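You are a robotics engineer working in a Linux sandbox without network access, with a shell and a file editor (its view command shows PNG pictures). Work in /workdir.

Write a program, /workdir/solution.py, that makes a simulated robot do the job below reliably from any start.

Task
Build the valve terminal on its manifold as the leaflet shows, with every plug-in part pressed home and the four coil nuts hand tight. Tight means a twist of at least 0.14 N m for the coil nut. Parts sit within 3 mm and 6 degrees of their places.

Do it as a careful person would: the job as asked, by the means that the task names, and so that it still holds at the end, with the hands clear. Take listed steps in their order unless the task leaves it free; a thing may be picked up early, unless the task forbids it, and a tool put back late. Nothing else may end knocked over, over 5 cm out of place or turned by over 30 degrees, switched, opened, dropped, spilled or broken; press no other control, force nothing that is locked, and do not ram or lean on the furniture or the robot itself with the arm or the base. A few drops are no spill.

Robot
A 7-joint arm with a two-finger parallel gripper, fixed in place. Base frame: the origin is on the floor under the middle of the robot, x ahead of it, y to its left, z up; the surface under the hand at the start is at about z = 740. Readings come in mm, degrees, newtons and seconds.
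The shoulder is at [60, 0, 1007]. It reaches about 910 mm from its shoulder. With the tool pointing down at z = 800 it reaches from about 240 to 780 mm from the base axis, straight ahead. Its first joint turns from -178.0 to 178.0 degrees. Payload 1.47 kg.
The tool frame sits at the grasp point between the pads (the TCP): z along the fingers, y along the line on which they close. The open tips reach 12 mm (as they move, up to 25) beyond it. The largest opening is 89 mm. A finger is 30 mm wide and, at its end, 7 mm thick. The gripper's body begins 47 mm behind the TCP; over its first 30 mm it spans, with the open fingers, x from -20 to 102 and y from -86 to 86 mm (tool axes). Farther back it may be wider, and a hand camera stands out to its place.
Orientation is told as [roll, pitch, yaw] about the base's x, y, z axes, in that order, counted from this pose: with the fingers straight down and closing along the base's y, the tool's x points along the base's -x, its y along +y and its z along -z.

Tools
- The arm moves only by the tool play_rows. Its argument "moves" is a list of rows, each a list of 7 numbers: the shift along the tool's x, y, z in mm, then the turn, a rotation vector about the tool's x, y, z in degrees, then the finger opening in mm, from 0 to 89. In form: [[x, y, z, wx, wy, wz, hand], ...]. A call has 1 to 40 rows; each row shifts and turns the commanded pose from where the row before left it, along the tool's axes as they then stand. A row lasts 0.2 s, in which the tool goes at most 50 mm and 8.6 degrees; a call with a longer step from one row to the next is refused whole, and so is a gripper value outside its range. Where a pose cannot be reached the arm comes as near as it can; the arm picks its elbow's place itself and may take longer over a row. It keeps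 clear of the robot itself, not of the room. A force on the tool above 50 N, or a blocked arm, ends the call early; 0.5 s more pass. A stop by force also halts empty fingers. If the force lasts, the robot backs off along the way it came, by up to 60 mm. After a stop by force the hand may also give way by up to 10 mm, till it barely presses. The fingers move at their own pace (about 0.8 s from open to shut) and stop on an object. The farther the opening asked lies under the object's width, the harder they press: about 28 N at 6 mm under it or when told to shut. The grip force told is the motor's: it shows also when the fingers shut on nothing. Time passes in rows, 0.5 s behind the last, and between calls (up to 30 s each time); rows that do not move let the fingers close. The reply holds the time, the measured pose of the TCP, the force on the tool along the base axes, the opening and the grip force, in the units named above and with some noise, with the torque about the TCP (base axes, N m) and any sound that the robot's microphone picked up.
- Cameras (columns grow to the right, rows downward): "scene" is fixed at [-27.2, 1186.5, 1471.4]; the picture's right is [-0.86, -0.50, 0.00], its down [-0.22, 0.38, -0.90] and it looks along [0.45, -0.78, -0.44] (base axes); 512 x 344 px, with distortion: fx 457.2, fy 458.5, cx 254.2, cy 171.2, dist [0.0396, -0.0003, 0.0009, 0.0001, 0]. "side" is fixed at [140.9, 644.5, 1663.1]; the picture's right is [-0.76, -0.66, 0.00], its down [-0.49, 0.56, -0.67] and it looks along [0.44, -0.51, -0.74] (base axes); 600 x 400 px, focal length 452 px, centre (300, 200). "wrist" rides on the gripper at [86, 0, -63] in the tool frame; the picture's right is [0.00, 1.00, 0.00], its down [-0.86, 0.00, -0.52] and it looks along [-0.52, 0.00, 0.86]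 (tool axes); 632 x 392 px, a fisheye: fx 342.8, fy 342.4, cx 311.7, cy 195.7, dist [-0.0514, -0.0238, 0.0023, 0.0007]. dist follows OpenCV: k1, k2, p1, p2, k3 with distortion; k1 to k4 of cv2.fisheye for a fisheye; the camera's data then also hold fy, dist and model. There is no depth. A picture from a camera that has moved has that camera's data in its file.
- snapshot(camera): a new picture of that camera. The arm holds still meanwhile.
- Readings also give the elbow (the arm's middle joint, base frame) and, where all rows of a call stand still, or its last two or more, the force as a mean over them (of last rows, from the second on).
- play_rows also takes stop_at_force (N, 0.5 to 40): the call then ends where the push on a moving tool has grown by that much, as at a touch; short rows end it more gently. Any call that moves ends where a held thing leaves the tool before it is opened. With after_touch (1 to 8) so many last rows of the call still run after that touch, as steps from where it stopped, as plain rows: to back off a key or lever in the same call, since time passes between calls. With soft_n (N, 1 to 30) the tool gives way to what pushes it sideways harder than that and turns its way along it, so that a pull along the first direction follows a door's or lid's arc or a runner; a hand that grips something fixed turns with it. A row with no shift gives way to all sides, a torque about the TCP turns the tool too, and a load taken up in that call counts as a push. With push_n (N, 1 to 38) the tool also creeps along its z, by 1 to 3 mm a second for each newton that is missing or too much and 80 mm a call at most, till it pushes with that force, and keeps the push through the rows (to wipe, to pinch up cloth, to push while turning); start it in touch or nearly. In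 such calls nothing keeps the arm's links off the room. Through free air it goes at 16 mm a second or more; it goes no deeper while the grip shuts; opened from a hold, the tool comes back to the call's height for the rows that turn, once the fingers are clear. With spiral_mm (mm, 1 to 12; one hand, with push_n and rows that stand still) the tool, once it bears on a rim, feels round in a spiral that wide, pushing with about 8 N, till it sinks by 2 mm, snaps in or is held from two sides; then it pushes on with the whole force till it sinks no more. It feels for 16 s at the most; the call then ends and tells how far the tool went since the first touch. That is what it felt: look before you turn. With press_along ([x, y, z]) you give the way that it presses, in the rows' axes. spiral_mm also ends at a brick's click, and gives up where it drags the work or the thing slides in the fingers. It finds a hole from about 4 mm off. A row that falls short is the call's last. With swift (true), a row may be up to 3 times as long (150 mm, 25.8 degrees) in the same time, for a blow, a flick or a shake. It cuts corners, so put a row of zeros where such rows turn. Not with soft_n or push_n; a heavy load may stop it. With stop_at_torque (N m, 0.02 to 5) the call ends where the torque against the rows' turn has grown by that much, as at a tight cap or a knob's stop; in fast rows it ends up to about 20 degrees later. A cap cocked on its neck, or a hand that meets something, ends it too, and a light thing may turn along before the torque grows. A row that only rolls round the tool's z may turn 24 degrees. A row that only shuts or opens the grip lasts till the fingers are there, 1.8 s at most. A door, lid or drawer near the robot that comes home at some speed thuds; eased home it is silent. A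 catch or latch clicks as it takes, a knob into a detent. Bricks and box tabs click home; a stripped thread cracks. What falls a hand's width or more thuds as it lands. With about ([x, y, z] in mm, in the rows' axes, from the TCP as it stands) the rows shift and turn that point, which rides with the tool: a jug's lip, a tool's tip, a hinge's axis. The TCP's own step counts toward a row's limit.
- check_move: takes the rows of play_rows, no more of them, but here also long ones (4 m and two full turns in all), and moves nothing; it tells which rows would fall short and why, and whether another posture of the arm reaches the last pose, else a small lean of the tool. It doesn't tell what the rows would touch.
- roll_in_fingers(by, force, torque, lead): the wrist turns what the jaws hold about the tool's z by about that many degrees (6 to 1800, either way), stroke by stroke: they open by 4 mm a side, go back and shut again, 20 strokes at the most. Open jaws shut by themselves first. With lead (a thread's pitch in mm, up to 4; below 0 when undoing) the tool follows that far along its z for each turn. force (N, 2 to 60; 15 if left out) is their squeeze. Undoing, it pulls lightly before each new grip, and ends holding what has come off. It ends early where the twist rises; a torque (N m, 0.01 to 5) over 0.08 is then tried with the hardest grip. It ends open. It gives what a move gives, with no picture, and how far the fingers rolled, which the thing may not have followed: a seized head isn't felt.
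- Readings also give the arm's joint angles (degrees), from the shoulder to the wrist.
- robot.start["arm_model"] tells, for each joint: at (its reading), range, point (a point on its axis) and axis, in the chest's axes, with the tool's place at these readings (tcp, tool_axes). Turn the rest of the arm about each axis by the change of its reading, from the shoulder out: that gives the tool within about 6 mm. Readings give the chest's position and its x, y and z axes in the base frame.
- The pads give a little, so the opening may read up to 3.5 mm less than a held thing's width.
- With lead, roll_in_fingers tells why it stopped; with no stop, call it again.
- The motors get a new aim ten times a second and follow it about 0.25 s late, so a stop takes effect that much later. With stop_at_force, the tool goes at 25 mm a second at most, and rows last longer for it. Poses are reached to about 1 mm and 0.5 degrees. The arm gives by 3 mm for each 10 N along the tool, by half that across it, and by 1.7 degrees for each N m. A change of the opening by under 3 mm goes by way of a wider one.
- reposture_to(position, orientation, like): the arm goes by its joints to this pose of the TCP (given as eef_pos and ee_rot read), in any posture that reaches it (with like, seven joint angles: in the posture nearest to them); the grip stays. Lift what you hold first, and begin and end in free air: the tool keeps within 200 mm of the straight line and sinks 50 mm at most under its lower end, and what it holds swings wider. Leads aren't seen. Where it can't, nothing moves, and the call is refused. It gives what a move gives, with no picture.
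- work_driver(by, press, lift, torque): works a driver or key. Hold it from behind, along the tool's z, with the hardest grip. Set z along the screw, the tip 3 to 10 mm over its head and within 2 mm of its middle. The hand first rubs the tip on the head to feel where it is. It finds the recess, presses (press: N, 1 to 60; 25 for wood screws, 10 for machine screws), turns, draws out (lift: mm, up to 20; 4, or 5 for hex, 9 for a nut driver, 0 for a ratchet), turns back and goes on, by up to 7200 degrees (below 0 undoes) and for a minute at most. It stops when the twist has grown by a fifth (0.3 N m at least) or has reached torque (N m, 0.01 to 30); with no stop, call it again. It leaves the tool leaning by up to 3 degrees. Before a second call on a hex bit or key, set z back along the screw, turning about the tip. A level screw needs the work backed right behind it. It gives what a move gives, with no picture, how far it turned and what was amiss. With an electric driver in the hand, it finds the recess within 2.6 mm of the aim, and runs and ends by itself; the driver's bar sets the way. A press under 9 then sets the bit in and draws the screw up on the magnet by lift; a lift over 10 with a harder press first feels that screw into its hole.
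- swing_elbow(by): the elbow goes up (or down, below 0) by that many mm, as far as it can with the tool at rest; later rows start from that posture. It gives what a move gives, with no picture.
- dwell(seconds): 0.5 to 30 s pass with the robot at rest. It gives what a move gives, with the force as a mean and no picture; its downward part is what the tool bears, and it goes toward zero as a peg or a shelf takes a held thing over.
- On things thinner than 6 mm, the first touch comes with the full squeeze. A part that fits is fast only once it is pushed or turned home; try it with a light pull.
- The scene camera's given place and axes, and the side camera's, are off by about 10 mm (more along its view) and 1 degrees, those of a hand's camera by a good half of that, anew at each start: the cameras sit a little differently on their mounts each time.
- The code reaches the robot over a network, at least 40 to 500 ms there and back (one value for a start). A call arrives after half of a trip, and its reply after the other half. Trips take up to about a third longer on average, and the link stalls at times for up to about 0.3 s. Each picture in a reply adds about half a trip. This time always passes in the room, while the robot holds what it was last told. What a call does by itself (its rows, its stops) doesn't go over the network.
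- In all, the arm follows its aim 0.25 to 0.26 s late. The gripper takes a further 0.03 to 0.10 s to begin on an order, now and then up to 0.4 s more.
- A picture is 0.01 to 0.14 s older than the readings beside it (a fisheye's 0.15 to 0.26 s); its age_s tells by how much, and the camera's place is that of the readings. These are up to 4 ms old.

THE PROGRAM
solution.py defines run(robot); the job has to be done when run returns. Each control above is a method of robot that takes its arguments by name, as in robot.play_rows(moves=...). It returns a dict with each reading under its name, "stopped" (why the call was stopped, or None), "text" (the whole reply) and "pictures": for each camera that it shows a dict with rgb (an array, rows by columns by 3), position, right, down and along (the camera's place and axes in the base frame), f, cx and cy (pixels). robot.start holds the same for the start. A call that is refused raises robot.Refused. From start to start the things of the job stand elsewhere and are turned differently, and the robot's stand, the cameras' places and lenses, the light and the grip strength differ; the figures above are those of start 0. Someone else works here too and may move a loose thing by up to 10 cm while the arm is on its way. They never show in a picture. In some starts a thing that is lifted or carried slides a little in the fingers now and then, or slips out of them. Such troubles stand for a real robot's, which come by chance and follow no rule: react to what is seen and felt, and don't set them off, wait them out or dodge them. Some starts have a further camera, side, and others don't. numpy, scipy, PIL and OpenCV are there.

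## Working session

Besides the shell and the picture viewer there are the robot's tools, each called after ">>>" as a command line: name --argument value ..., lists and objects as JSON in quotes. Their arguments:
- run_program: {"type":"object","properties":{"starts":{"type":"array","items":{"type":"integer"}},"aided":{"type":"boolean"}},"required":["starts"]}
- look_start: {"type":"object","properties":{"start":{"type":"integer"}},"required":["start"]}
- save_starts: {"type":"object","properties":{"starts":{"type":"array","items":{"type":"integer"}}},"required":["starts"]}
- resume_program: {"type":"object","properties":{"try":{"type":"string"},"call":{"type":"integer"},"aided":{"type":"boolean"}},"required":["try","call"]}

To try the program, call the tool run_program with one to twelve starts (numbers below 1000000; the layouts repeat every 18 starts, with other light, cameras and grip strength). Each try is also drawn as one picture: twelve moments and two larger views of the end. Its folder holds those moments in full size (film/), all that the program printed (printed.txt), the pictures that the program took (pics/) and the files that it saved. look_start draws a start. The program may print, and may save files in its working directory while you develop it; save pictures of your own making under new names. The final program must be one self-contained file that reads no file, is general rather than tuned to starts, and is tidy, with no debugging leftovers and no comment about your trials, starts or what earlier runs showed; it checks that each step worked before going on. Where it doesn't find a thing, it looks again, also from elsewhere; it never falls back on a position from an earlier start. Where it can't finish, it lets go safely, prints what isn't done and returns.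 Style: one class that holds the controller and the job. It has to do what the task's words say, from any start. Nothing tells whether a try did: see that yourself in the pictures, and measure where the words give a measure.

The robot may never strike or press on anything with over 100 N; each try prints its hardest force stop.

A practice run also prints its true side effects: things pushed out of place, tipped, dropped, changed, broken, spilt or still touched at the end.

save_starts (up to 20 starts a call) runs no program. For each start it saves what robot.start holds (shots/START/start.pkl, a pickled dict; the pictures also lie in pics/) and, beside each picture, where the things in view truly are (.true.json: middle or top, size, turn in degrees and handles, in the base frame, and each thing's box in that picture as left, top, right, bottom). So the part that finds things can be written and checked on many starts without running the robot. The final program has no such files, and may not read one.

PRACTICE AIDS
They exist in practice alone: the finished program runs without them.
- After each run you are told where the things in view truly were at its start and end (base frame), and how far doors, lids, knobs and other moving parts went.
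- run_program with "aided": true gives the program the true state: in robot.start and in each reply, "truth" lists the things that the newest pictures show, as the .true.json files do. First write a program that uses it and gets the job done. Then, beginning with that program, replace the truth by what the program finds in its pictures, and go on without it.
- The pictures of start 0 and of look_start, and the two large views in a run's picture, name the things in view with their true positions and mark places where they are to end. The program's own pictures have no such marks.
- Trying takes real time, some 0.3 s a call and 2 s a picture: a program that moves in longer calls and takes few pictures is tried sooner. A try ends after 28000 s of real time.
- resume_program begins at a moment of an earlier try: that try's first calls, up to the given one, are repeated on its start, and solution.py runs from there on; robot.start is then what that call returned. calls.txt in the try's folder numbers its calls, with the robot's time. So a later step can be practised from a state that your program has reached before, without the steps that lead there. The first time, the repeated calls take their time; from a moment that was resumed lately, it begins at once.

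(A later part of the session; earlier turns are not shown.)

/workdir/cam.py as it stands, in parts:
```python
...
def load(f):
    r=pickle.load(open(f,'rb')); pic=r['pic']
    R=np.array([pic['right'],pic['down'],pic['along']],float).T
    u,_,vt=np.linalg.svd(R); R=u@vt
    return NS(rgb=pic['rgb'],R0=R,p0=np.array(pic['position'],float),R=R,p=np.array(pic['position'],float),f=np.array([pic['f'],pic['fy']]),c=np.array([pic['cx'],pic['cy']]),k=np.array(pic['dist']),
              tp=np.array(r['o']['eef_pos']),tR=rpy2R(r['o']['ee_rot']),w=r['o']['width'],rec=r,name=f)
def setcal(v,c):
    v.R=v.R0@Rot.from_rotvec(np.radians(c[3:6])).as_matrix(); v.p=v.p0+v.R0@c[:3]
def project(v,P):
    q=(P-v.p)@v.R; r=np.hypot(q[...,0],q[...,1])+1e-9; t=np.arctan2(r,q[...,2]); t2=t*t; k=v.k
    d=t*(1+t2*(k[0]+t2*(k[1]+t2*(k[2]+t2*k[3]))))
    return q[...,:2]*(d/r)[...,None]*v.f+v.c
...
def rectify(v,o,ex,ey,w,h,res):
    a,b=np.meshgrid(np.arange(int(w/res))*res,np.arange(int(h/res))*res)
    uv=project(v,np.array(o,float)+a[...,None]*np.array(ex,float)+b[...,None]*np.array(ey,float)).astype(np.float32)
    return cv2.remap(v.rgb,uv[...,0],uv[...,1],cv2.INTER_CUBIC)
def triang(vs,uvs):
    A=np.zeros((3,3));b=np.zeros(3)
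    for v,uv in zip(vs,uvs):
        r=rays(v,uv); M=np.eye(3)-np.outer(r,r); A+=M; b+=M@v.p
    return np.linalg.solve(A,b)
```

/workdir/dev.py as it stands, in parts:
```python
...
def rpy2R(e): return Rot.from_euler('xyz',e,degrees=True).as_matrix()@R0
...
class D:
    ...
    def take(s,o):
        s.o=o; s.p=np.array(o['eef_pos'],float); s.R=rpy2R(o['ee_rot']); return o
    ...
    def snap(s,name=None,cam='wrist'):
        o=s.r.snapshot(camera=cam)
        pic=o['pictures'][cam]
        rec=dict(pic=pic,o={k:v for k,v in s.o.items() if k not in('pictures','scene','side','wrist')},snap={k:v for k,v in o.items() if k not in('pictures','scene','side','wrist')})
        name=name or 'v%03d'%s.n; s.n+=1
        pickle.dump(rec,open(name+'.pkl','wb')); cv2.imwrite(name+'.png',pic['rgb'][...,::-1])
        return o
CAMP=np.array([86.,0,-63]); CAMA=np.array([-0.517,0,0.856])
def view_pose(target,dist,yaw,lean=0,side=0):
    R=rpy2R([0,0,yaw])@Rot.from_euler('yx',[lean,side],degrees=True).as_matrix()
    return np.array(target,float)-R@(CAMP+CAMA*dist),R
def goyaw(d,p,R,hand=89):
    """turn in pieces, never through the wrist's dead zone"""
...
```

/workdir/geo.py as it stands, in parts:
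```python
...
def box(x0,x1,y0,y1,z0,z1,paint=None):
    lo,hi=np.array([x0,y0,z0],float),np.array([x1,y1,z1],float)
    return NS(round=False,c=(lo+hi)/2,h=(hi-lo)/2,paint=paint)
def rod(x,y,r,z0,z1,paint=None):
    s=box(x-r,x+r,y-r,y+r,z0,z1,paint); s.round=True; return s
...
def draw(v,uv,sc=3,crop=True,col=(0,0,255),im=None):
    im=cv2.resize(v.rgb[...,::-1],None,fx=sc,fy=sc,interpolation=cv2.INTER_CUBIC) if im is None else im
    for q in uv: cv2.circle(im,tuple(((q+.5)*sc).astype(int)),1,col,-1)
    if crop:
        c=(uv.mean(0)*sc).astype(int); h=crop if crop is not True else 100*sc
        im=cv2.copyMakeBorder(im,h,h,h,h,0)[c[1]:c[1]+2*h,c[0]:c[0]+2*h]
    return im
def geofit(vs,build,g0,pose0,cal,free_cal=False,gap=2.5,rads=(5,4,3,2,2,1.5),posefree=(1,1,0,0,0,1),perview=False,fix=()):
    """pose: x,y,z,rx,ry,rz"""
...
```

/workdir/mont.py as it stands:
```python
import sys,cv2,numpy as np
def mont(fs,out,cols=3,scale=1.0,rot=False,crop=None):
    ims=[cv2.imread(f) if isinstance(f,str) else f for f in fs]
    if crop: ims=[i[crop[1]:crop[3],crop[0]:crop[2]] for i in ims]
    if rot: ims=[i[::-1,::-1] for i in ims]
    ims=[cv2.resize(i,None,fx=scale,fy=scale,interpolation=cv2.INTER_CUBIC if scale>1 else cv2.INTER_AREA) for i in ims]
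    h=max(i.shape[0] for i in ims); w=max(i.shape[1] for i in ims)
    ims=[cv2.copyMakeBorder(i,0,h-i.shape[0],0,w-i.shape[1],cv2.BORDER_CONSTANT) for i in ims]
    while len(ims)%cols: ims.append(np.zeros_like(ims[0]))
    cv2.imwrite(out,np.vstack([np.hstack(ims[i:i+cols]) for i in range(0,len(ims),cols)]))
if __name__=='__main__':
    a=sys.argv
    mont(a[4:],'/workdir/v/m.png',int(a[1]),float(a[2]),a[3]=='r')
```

View /workdir/v/m.png

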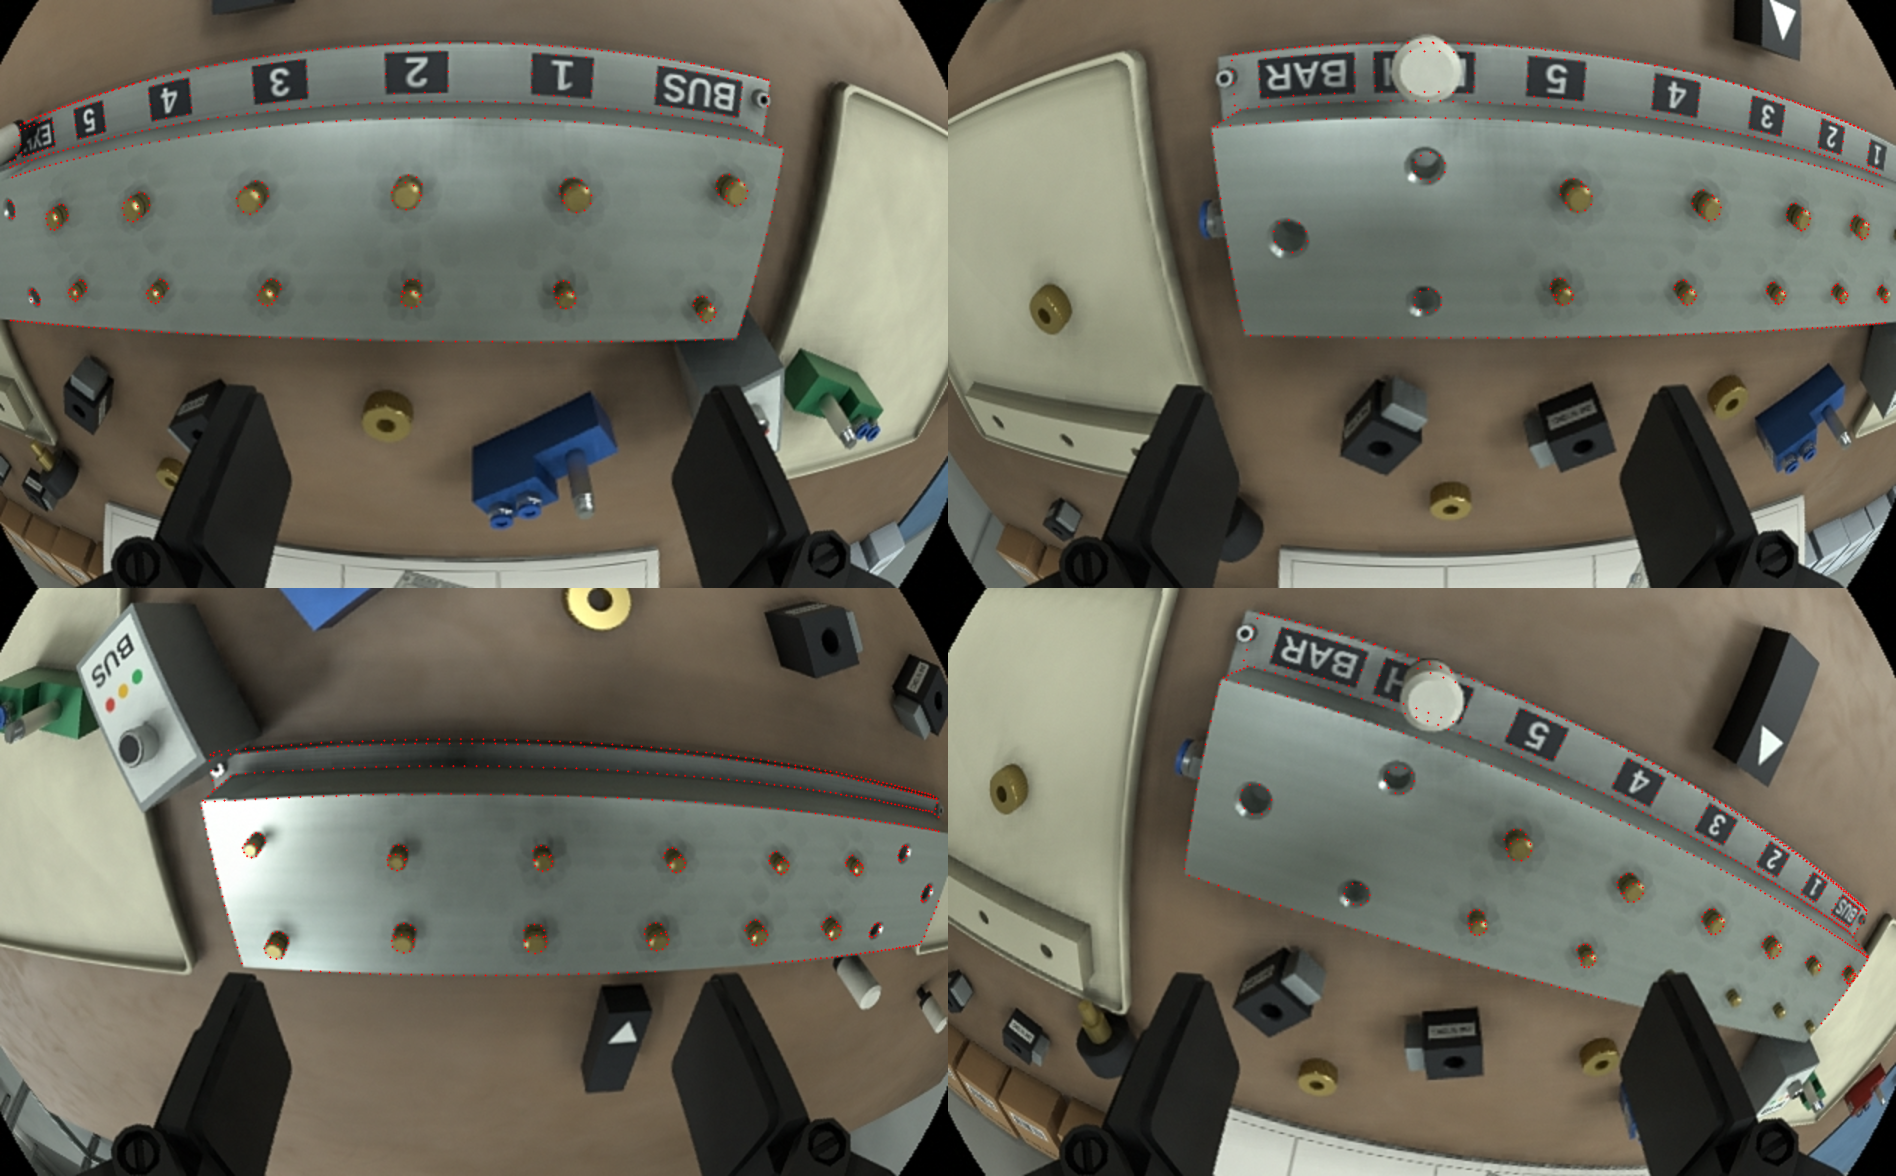

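```bash
cd /workdir; cat > fitparts.py <<'EOF'
from geo import *
from mont import mont
np.set_printoptions(suppress=True,linewidth=200)
cal=np.load('cal0b.npy'); ims=[]
def go(nm,build,g,pose,pf=(1,1,0,0,0,1),fix=()):
    vs=[load(f) for f in sorted(glob.glob(f'runs/003_start0/{nm}[0-9].pkl'))]
    print(nm); r=geofit(vs,build,g,pose,cal,gap=1.5,posefree=pf,rads=(6,4,3,2,2,1.5),fix=fix)
    ims.extend(draw(v,v.uv,3,240) for v in vs[:3:2]); return r,vs
def valve(g):
    return [box(-g.L,g.L,-g.W,g.W,0,g.h1),box(-g.L,g.step,-g.W,g.W,g.h1,g.h2),rod(g.sx,0,g.sr,g.h1,g.sh),rod(g.f1,0,g.fr,g.fz0,g.fz),rod(g.f2,0,g.fr,g.fz0,g.fz),rod(g.f1,0,4,g.h2,g.fz0),rod(g.f2,0,4,g.h2,g.fz0)],[]
go('valve',valve,dict(L=32,W=11,h1=20,step=0,h2=30,sx=16,sr=4,sh=55,f1=-24,f2=-10,fr=5,fz=40,fz0=37),[364,317,740,0,0,134])
def coil(g):
    return [box(g.x0,g.x1,-g.W,g.W,0,g.h),box(g.x1,g.x2,-g.w,g.w,g.z0,g.z1)],[rod(0,0,g.r,g.h,g.h+.01)]
go('coil',coil,dict(x0=-14,x1=14,W=12,h=26,x2=23,w=8,z0=4,z1=22,r=5),[690-2,-33+4,740,0,0,-153+90])
def nut(g): return [rod(0,0,g.R,0,g.h)],[rod(0,0,g.r,g.h,g.h+.01)]
go('nut',nut,dict(R=11,h=12,r=4),[448,-45,740,0,0,0],(1,1,0,0,0,0))
def plate(g): return [box(-g.L,g.L,-g.W,g.W,0,g.h)],[]
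rp=go('plate',plate,dict(L=32,W=11,h=20),[478,27,740,0,0,180])
def sil(g): return [rod(0,0,g.R,g.z1,g.h),rod(0,0,g.r1,g.z0,g.z1),rod(0,0,g.r0,0,g.z0)],[]
go('sil',sil,dict(R=8,z1=20,h=48,r1=7,z0=14,r0=4),[469,-265,740,0,0,0],(1,1,0,0,0,0))
def bus(g): return [box(-g.L,g.L,-g.W,g.W,0,g.h),rod(g.cx,0,g.cr,g.h,g.ch)],[box(-g.a,g.a,-g.b,g.b,g.h,g.h+.1)]
rb=go('bus',bus,dict(L=32,W=17,h=42,cx=16,cr=6,ch=52,a=30,b=15),[657,210,743,0,-5,207],(1,1,1,1,1,1))
mont(ims,'v/m.png',4,1)
out=[]
for ((g,po,_,_),vs),z in ((rp,rp[0][0]['h']),(rb,rb[0][0]['h'])):
    R=Rot.from_euler('xyz',po[3:],degrees=True).as_matrix()
    out.append(rectify(vs[2],po[:3]+R@[-40,20,z],R[:,0],-R[:,1],80,40,0.1)[...,::-1])
for f in ('m12','m13','m16','m17'):
    v=load(f'runs/003_start0/{f}.pkl'); setcal(v,cal)
    out.append(rectify(v,np.array([582.81,34.18,774.1])+[30,-120,0],[0,-1,0],[-1,0,0],80,40,0.1)[...,::-1])
mont(out,'v/m2.png',2,1)
EOF
python3 fitparts.py
```

```text
valve
{'L': 31.87, 'W': 10.88, 'h1': 22.41, 'step': 0.05, 'h2': 34.3, 'sx': 14.92, 'sr': 4.34, 'sh': 54.02, 'f1': -23.94, 'f2': -9.95, 'fr': 4.79, 'fz': 40.84, 'fz0': 38.01}
pose [363.05 317.55 740.     0.     0.   133.88] cal [-3.851  4.011  7.639 -0.06   0.041 -0.307]
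med [0.46, 0.44, 0.36, 0.29, 0.42]
coil
{'x0': -13.3, 'x1': 14.61, 'W': 11.89, 'h': 26.24, 'x2': 23.42, 'w': 8.73, 'z0': 4.9, 'z1': 22.04, 'r': 5.28}
pose [686.5  -27.61 740.     0.     0.   -63.59] cal [-3.851  4.011  7.639 -0.06   0.041 -0.307]
med [0.75, 0.37, 0.41, 0.36]
nut
{'R': 10.88, 'h': 11.71, 'r': 4.06}
pose [446.51 -44.64 740.     0.     0.     0.  ] cal [-3.851  4.011  7.639 -0.06   0.041 -0.307]
med [0.36, 0.16]
plate
{'L': 32.07, 'W': 10.93, 'h': 19.72}
pose [477.    27.59 740.     0.     0.   179.95] cal [-3.851  4.011  7.639 -0.06   0.041 -0.307]
med [0.15, 0.35, 0.53, 0.37]
sil
{'R': 8.11, 'z1': 19.63, 'h': 45.83, 'r1': 8.04, 'z0': 17.65, 'r0': 3.26}
pose [ 468.03 -264.22  740.      0.      0.      0.  ] cal [-3.851  4.011  7.639 -0.06   0.041 -0.307]
med [0.29, 0.28]
bus
{'L': 30.45, 'W': 16.15, 'h': 42.5, 'cx': 15.2, 'cr': 5.03, 'ch': 52.65, 'a': 30.43, 'b': 16.12}
pose [655.47 209.58 742.76  -0.18  -6.24 207.06] cal [-3.851  4.011  7.639 -0.06   0.041 -0.307]
med [0.34, 0.27, 0.33, 0.35]
```

View /workdir/v/m.png

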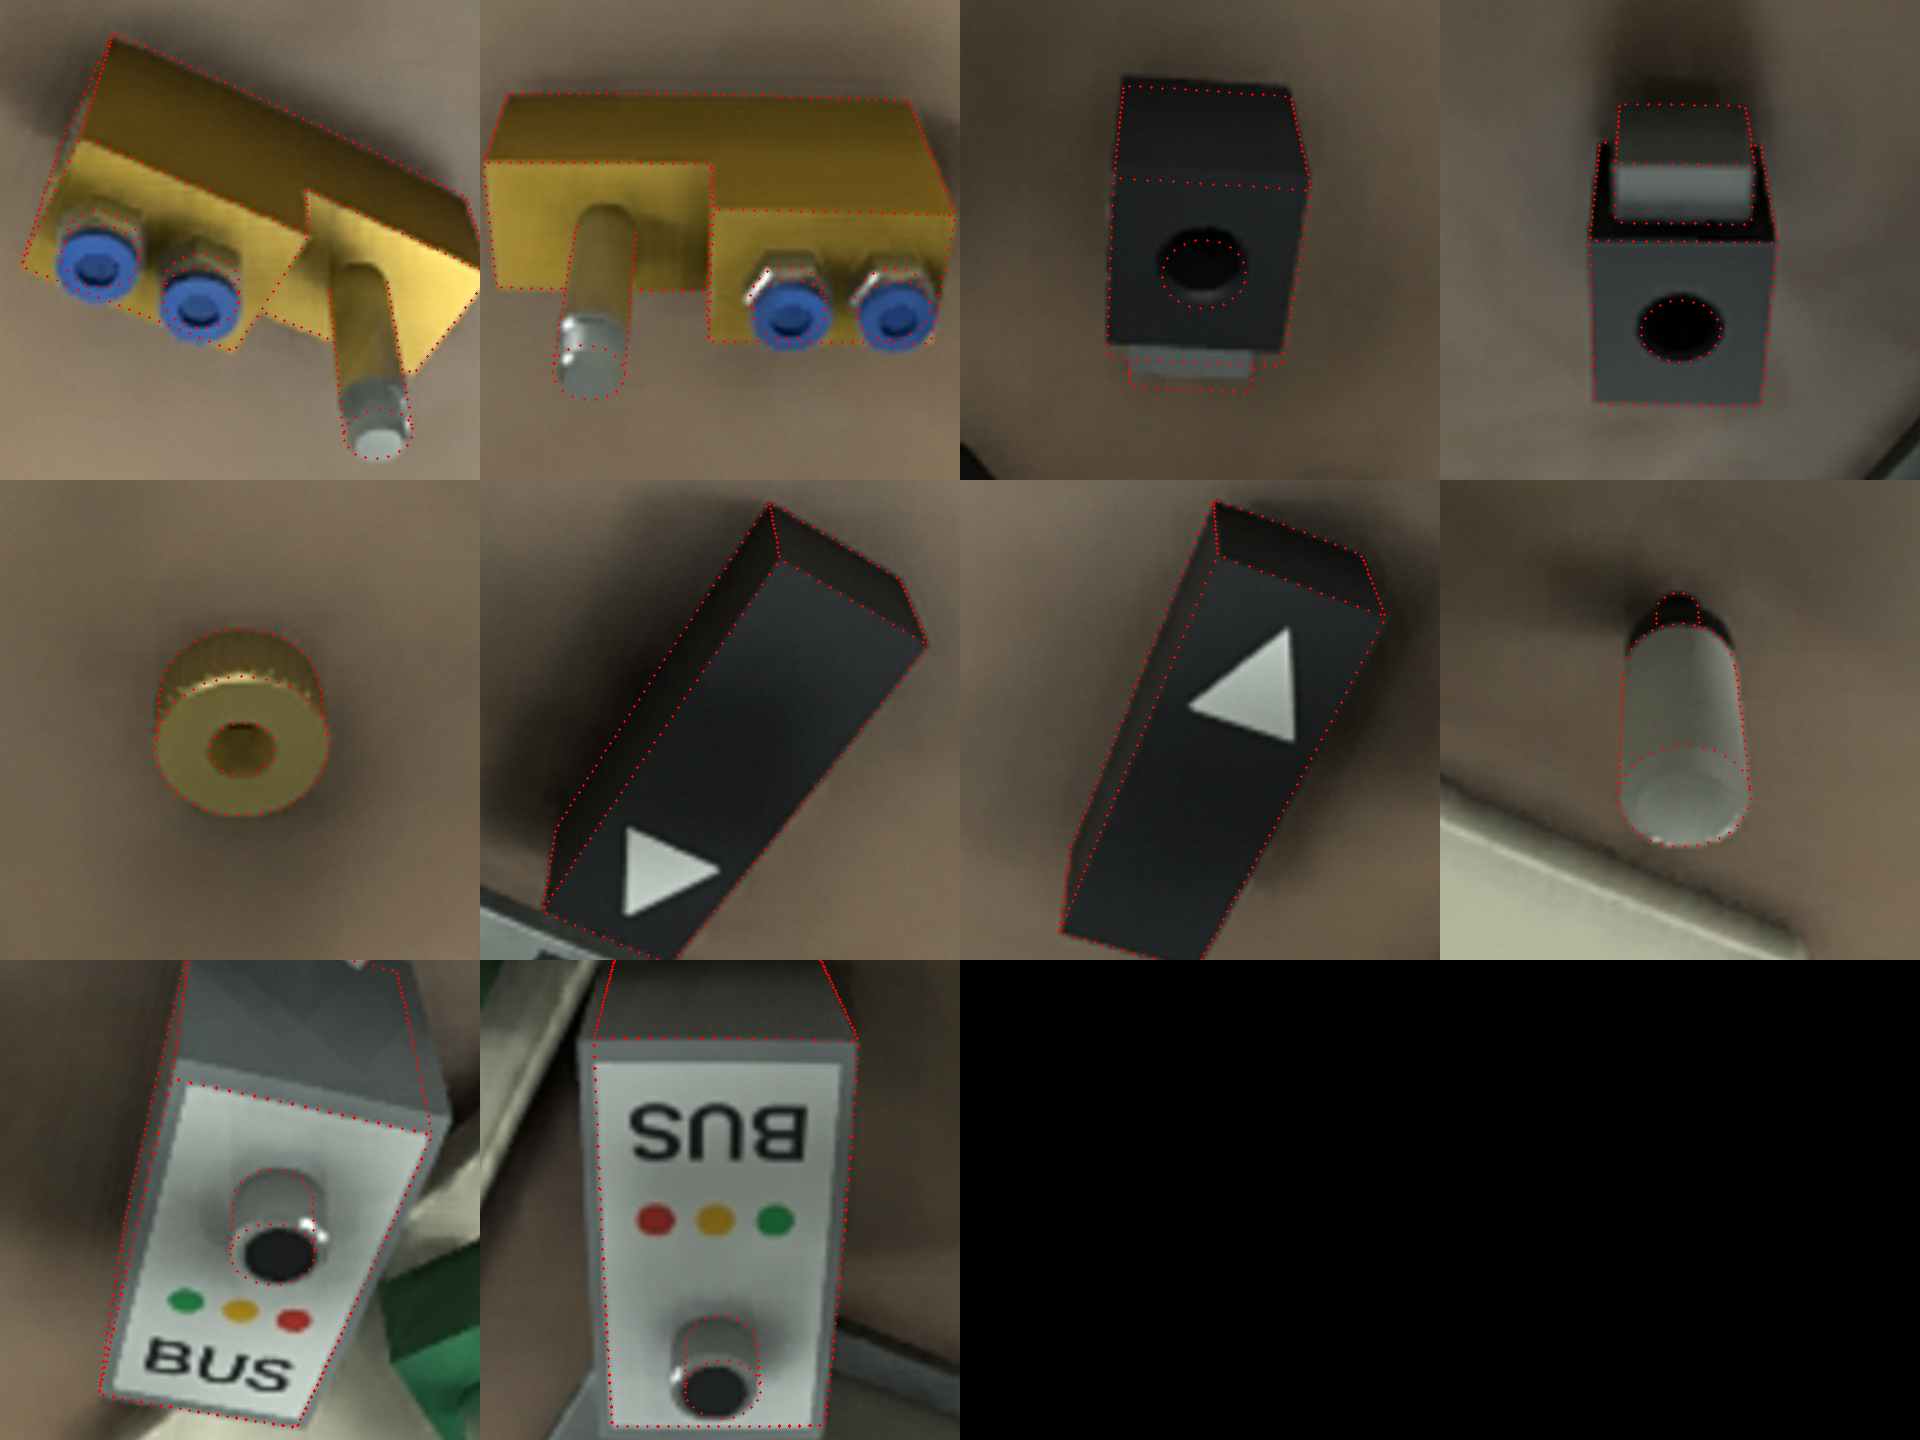

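View /workdir/v/m2.png

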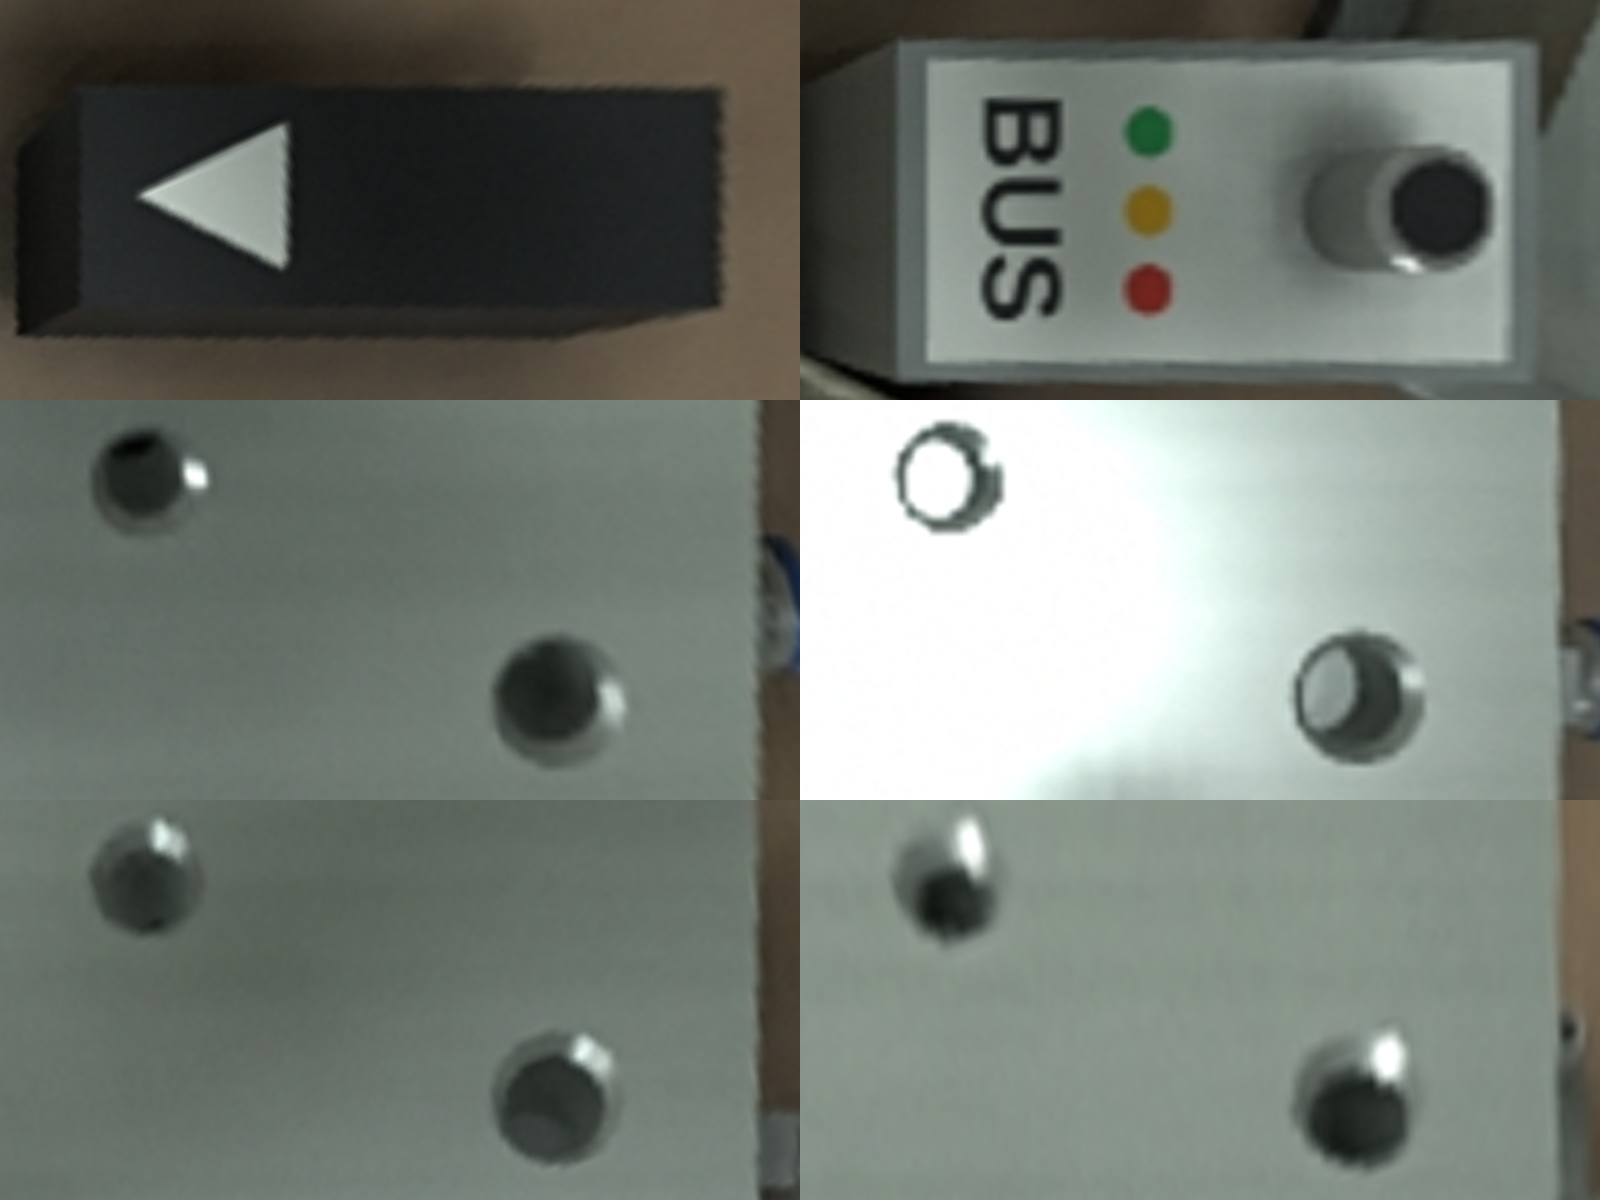

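```bash
cd /workdir
cat > t1.py <<'EOF'
from geo import *
from mont import mont
def loadstart(i):
    d=pickle.load(open(f'shots/{i}/start.pkl','rb')); pickle.dump(dict(pic=d['pictures']['wrist'],o=d),open('/tmp/x.pkl','wb')); return load('/tmp/x.pkl')
def find_manifold(v,res=2.):
    best=(-9,)
    im=np.log(v.rgb.astype(np.float32)+10); red=im[...,0]-im[...,1]; lum=im.mean(2); dark=cv2.GaussianBlur(lum,(0,0),8)-lum; yel=im[...,0]-im[...,2]
    yel=cv2.morphologyEx(yel,cv2.MORPH_TOPHAT,np.ones((15,15)))
    X,Y=np.meshgrid(np.arange(-70,60,res),np.arange(-210,180,res),indexing='ij')
    t1=-((abs(X)<36)&(Y>-196)&(Y<161)|(X<0)&(X>-62)&(Y>-198)&(Y<170)).astype(np.float32)
    t2=sum(((abs(X+46)<7)&(abs(Y-y)<w)) for y,w in [(141,17),(-135,16),(-173,16)]+[(46*k,10) for k in range(-2,3)]).astype(np.float32)[:int(32/res)]
    t3=sum(np.exp(-((X-x*s)**2+(Y-y)**2)/32) for x,y in [(21,141)]+[(16,46*k) for k in range(-2,3)] for s in(-1,1)).astype(np.float32)
    A,B=np.meshgrid(np.arange(-250,250,res),np.arange(-550,550,res),indexing='ij')
    for yaw in range(-24,25,2):
        c,s=np.cos(np.radians(yaw)),np.sin(np.radians(yaw)); x,y=580+c*A-s*B,s*A+c*B; sc=0
        for ft,z,t in((red.clip(-0.05,0.2),774,t1),(dark.clip(-.3,.3),746,t2),(yel.clip(0,.5),778,t3)):
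            uv=project(v,np.stack([x,y,0*x+z],-1)).astype(np.float32)
            m=cv2.matchTemplate(cv2.remap(ft,uv[...,0],uv[...,1],cv2.INTER_LINEAR,borderValue=float(np.median(ft)))+np.random.randn(*x.shape).astype(np.float32)*.01,t,cv2.TM_CCOEFF_NORMED)
            sc=sc+m[:A.shape[0]-X.shape[0]+1]
        i,j=np.unravel_index(sc.argmax(),sc.shape)
        if sc[i,j]>best[0]: best=(sc[i,j],x[i+int(70/res),j+int(210/res)],y[i+int(70/res),j+int(210/res)],yaw)
    return best
if __name__=='__main__':
  out=[];M={}
  for i in range(18):
    v=loadstart(i); b=find_manifold(v); print(i,np.round(b,2)); M[i]=b[1:]
    R=Rot.from_euler('z',b[3],degrees=True).as_matrix()
    im=rectify(v,np.array([b[1],b[2],774])+R@[80,230,0],-R[:,1],-R[:,0],480,170,1)[...,::-1].copy(); cv2.rectangle(im,(230-161,80-36),(230+196,80+36),(0,0,255),1); out.append(im)
  mont(out,'v/m.png',3,1); pickle.dump(M,open('man_rough.pkl','wb'))
EOF
time python3 t1.py
```

```text
0 [  1.34 580.    40.     0.  ]
1 [  1.72 530.   138.     0.  ]
2 [  1.56 538.    42.     0.  ]
3 [  1.14 550.37 -11.04   2.  ]
4 [   1.18  530.   -222.      0.  ]
5 [  1.65 534.    76.     0.  ]
6 [  1.7 528.   32.    0. ]
7 [  1.25 524.    82.     0.  ]
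8 [  1.55 536.    94.     0.  ]
9 [  1.5 542.   82.    0. ]
10 [  1.64 528.   186.     0.  ]
11 [   1.36  534.   -114.      0.  ]
12 [  1.29 534.   -18.     0.  ]
13 [  1.27 534.81  90.48   2.  ]
14 [  1.38 584.    96.     0.  ]
15 [  1.39 536.    80.     0.  ]
16 [  1.46 534.    82.     0.  ]
17 [  1.43 536.    82.     0.  ]
real	0m29.475s
user	0m22.452s
sys	0m7.241s
```

View /workdir/v/m.png

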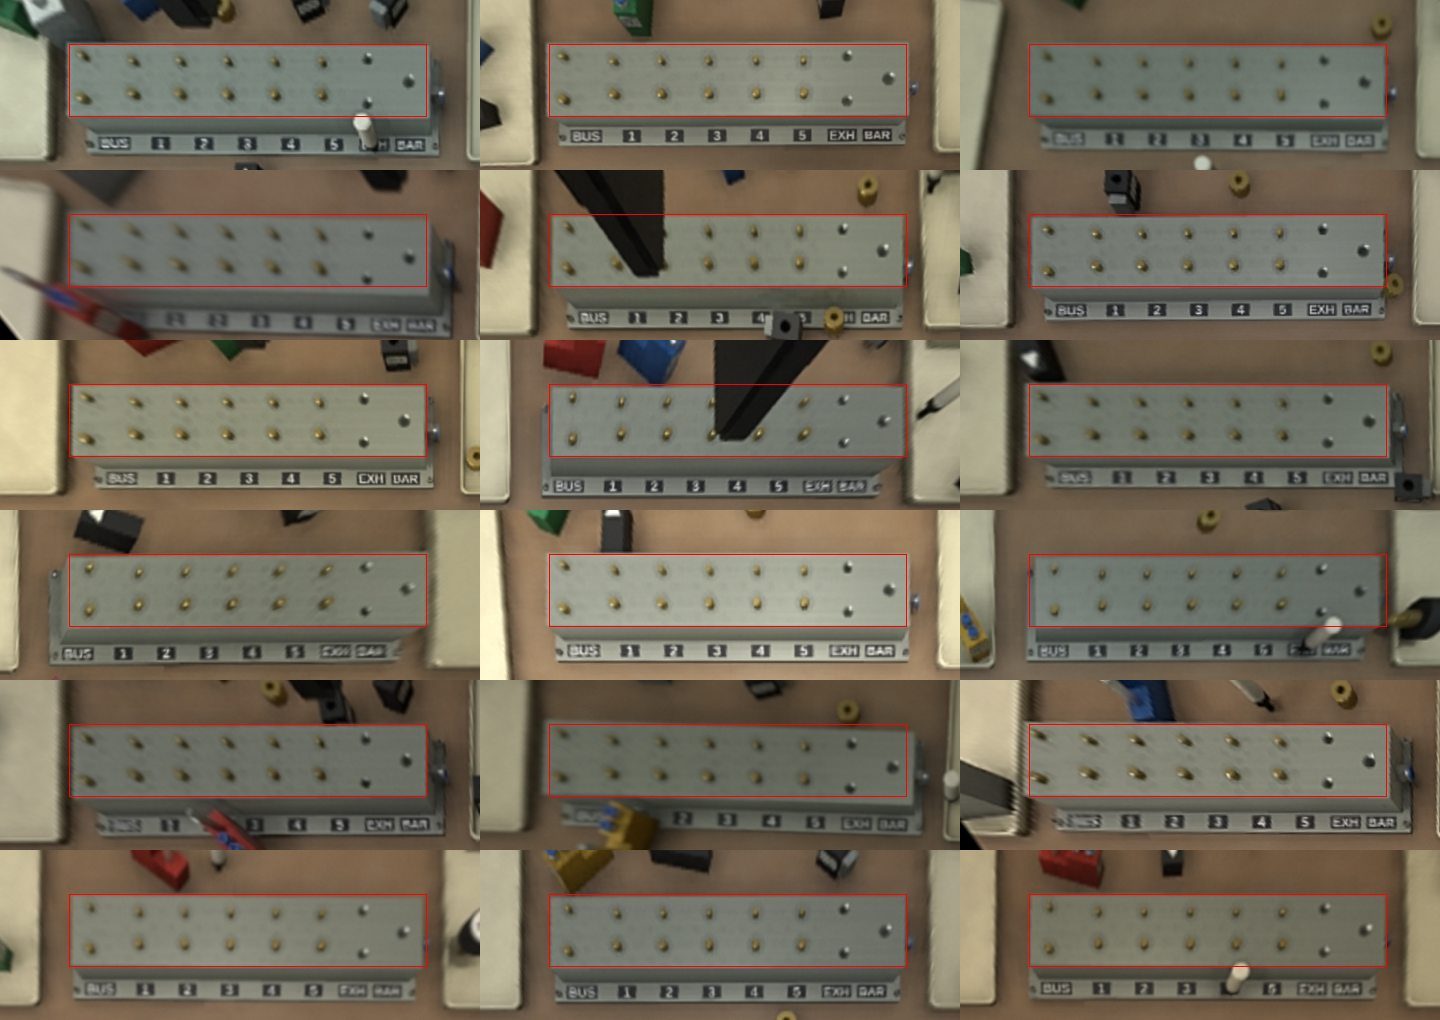

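```bash
cd /workdir; cat > t2.py <<'EOF'
from geo import *
cal=np.load('cal0b.npy')
V={i:load(f'runs/002_start0/v{i:03d}.pkl') for i in range(12)}
for v in V.values(): setcal(v,cal)
def T(*a):
    vs=[];uv=[]
    for x,y in a:
        i=(y//392)*3+x//632; vs.append(V[i]); uv.append((631-x%632,391-y%392))
    P=triang(vs,uv); print(P.round(1),[np.linalg.norm(project(v,P)-q).round(1) for v,q in zip(vs,uv)])
T((738,256),(106,687),(688,680),(1279,667),(1448,309),(148,1398))
T((1136,264),(558,692),(1128,696),(1674,709),(431,1011))
T((1673,527),(1132,530),(566,531))
T((1532,525),(1007,526),(475,530))
T((1532,701),(1005,697),(473,695),(248,998))
EOF
python3 t2.py
cat > solution.py <<'EOF'
import sys,os; sys.path.insert(0,'/workdir')
from dev import *
def run(robot):
    d=D(robot); lay=int(os.getcwd().split('start')[-1])%18
    mx,my,_=pickle.load(open('/workdir/man_rough.pkl','rb'))[lay]
    az=lambda p: np.degrees(np.arctan2(p[1],p[0]-60))
    def look(name,tg,dist,rel,lean=0,side=0):
        p,R=view_pose(tg,dist,az(tg)+rel,lean,side); p,R=view_pose(tg,dist,az(p)+rel,lean,side)
        goyaw(d,p,R); d.take(robot.play_rows(moves=[[0,0,0,0,0,0,89]]*2)); d.snap(name)
    if d.o['joint angles'][6]>0: rels=(25,90,170,190,270,335); s=1
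    else: rels=(335,270,190,170,90,25); s=-1
    goyaw(d,np.array([mx-100,my,1000]),rpy2R([0,0,az([mx-100,my])+rels[0]]))
    for k,(rel,y,lean,side) in enumerate(zip(rels,(60,60,60,-80,-80,-80),(0,0,0,10,0,0),(0,0,0,-20,0,0))):
        look('c%d'%k,(mx,my+y,770),190,rel,lean,side)
    look('l0',(mx+290,my-80,830),260,rels[-1],-20)
    look('l1',(mx+280,my-140,800),170,rels[-1],-20)
    look('l2',(mx+280,my-50,800),170,rels[-1],-20)
    d.go(d.p+[-150,0,80],d.R)
    for sweep,rel in enumerate((270,90) if s>0 else (90,270)):
        ys=np.arange(-480,481,160.)
        for k,y in enumerate(ys if rel==270 else ys[::-1]):
            tg=np.array([mx+30,my+y,740]); rad=tg-[60,0,740]; r=np.linalg.norm(rad); u=rad/r
            eye=np.array([60,0,1060])+u*min(r,520)+np.cross([0,0,1],u)*(50 if rel==270 else -50)
            a=tg-eye; a/=np.linalg.norm(a); right=u*(1 if rel==270 else -1); right=right-a*(right@a); right/=np.linalg.norm(right)
            Rc=np.array([right,np.cross(a,right),a]).T; Rm=np.array([[0,-.856,-.517],[1,0,0],[0,-.517,.856]]); R=Rot.from_matrix(Rc@Rm.T).as_matrix()
            goyaw(d,eye-R@CAMP,R); d.take(robot.play_rows(moves=[[0,0,0,0,0,0,89]]*2)); d.snap('s%d%d'%(sweep,k))
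EOF
```

```text
[811.1 222.7 750.9] [np.float64(0.9), np.float64(1.7), np.float64(3.1), np.float64(2.7), np.float64(3.2), np.float64(0.7)]
[ 815.2 -192.3  745.3] [np.float64(0.6), np.float64(3.9), np.float64(1.8), np.float64(2.0), np.float64(1.8)]
[ 886.3 -185.3  868.2] [np.float64(3.3), np.float64(3.4), np.float64(5.6)]
[888.8 -83.7 863.4] [np.float64(1.1), np.float64(1.8), np.float64(0.7)]
[815.5 -84.5 757.9] [np.float64(0.8), np.float64(4.0), np.float64(2.6), np.float64(2.8)]
```

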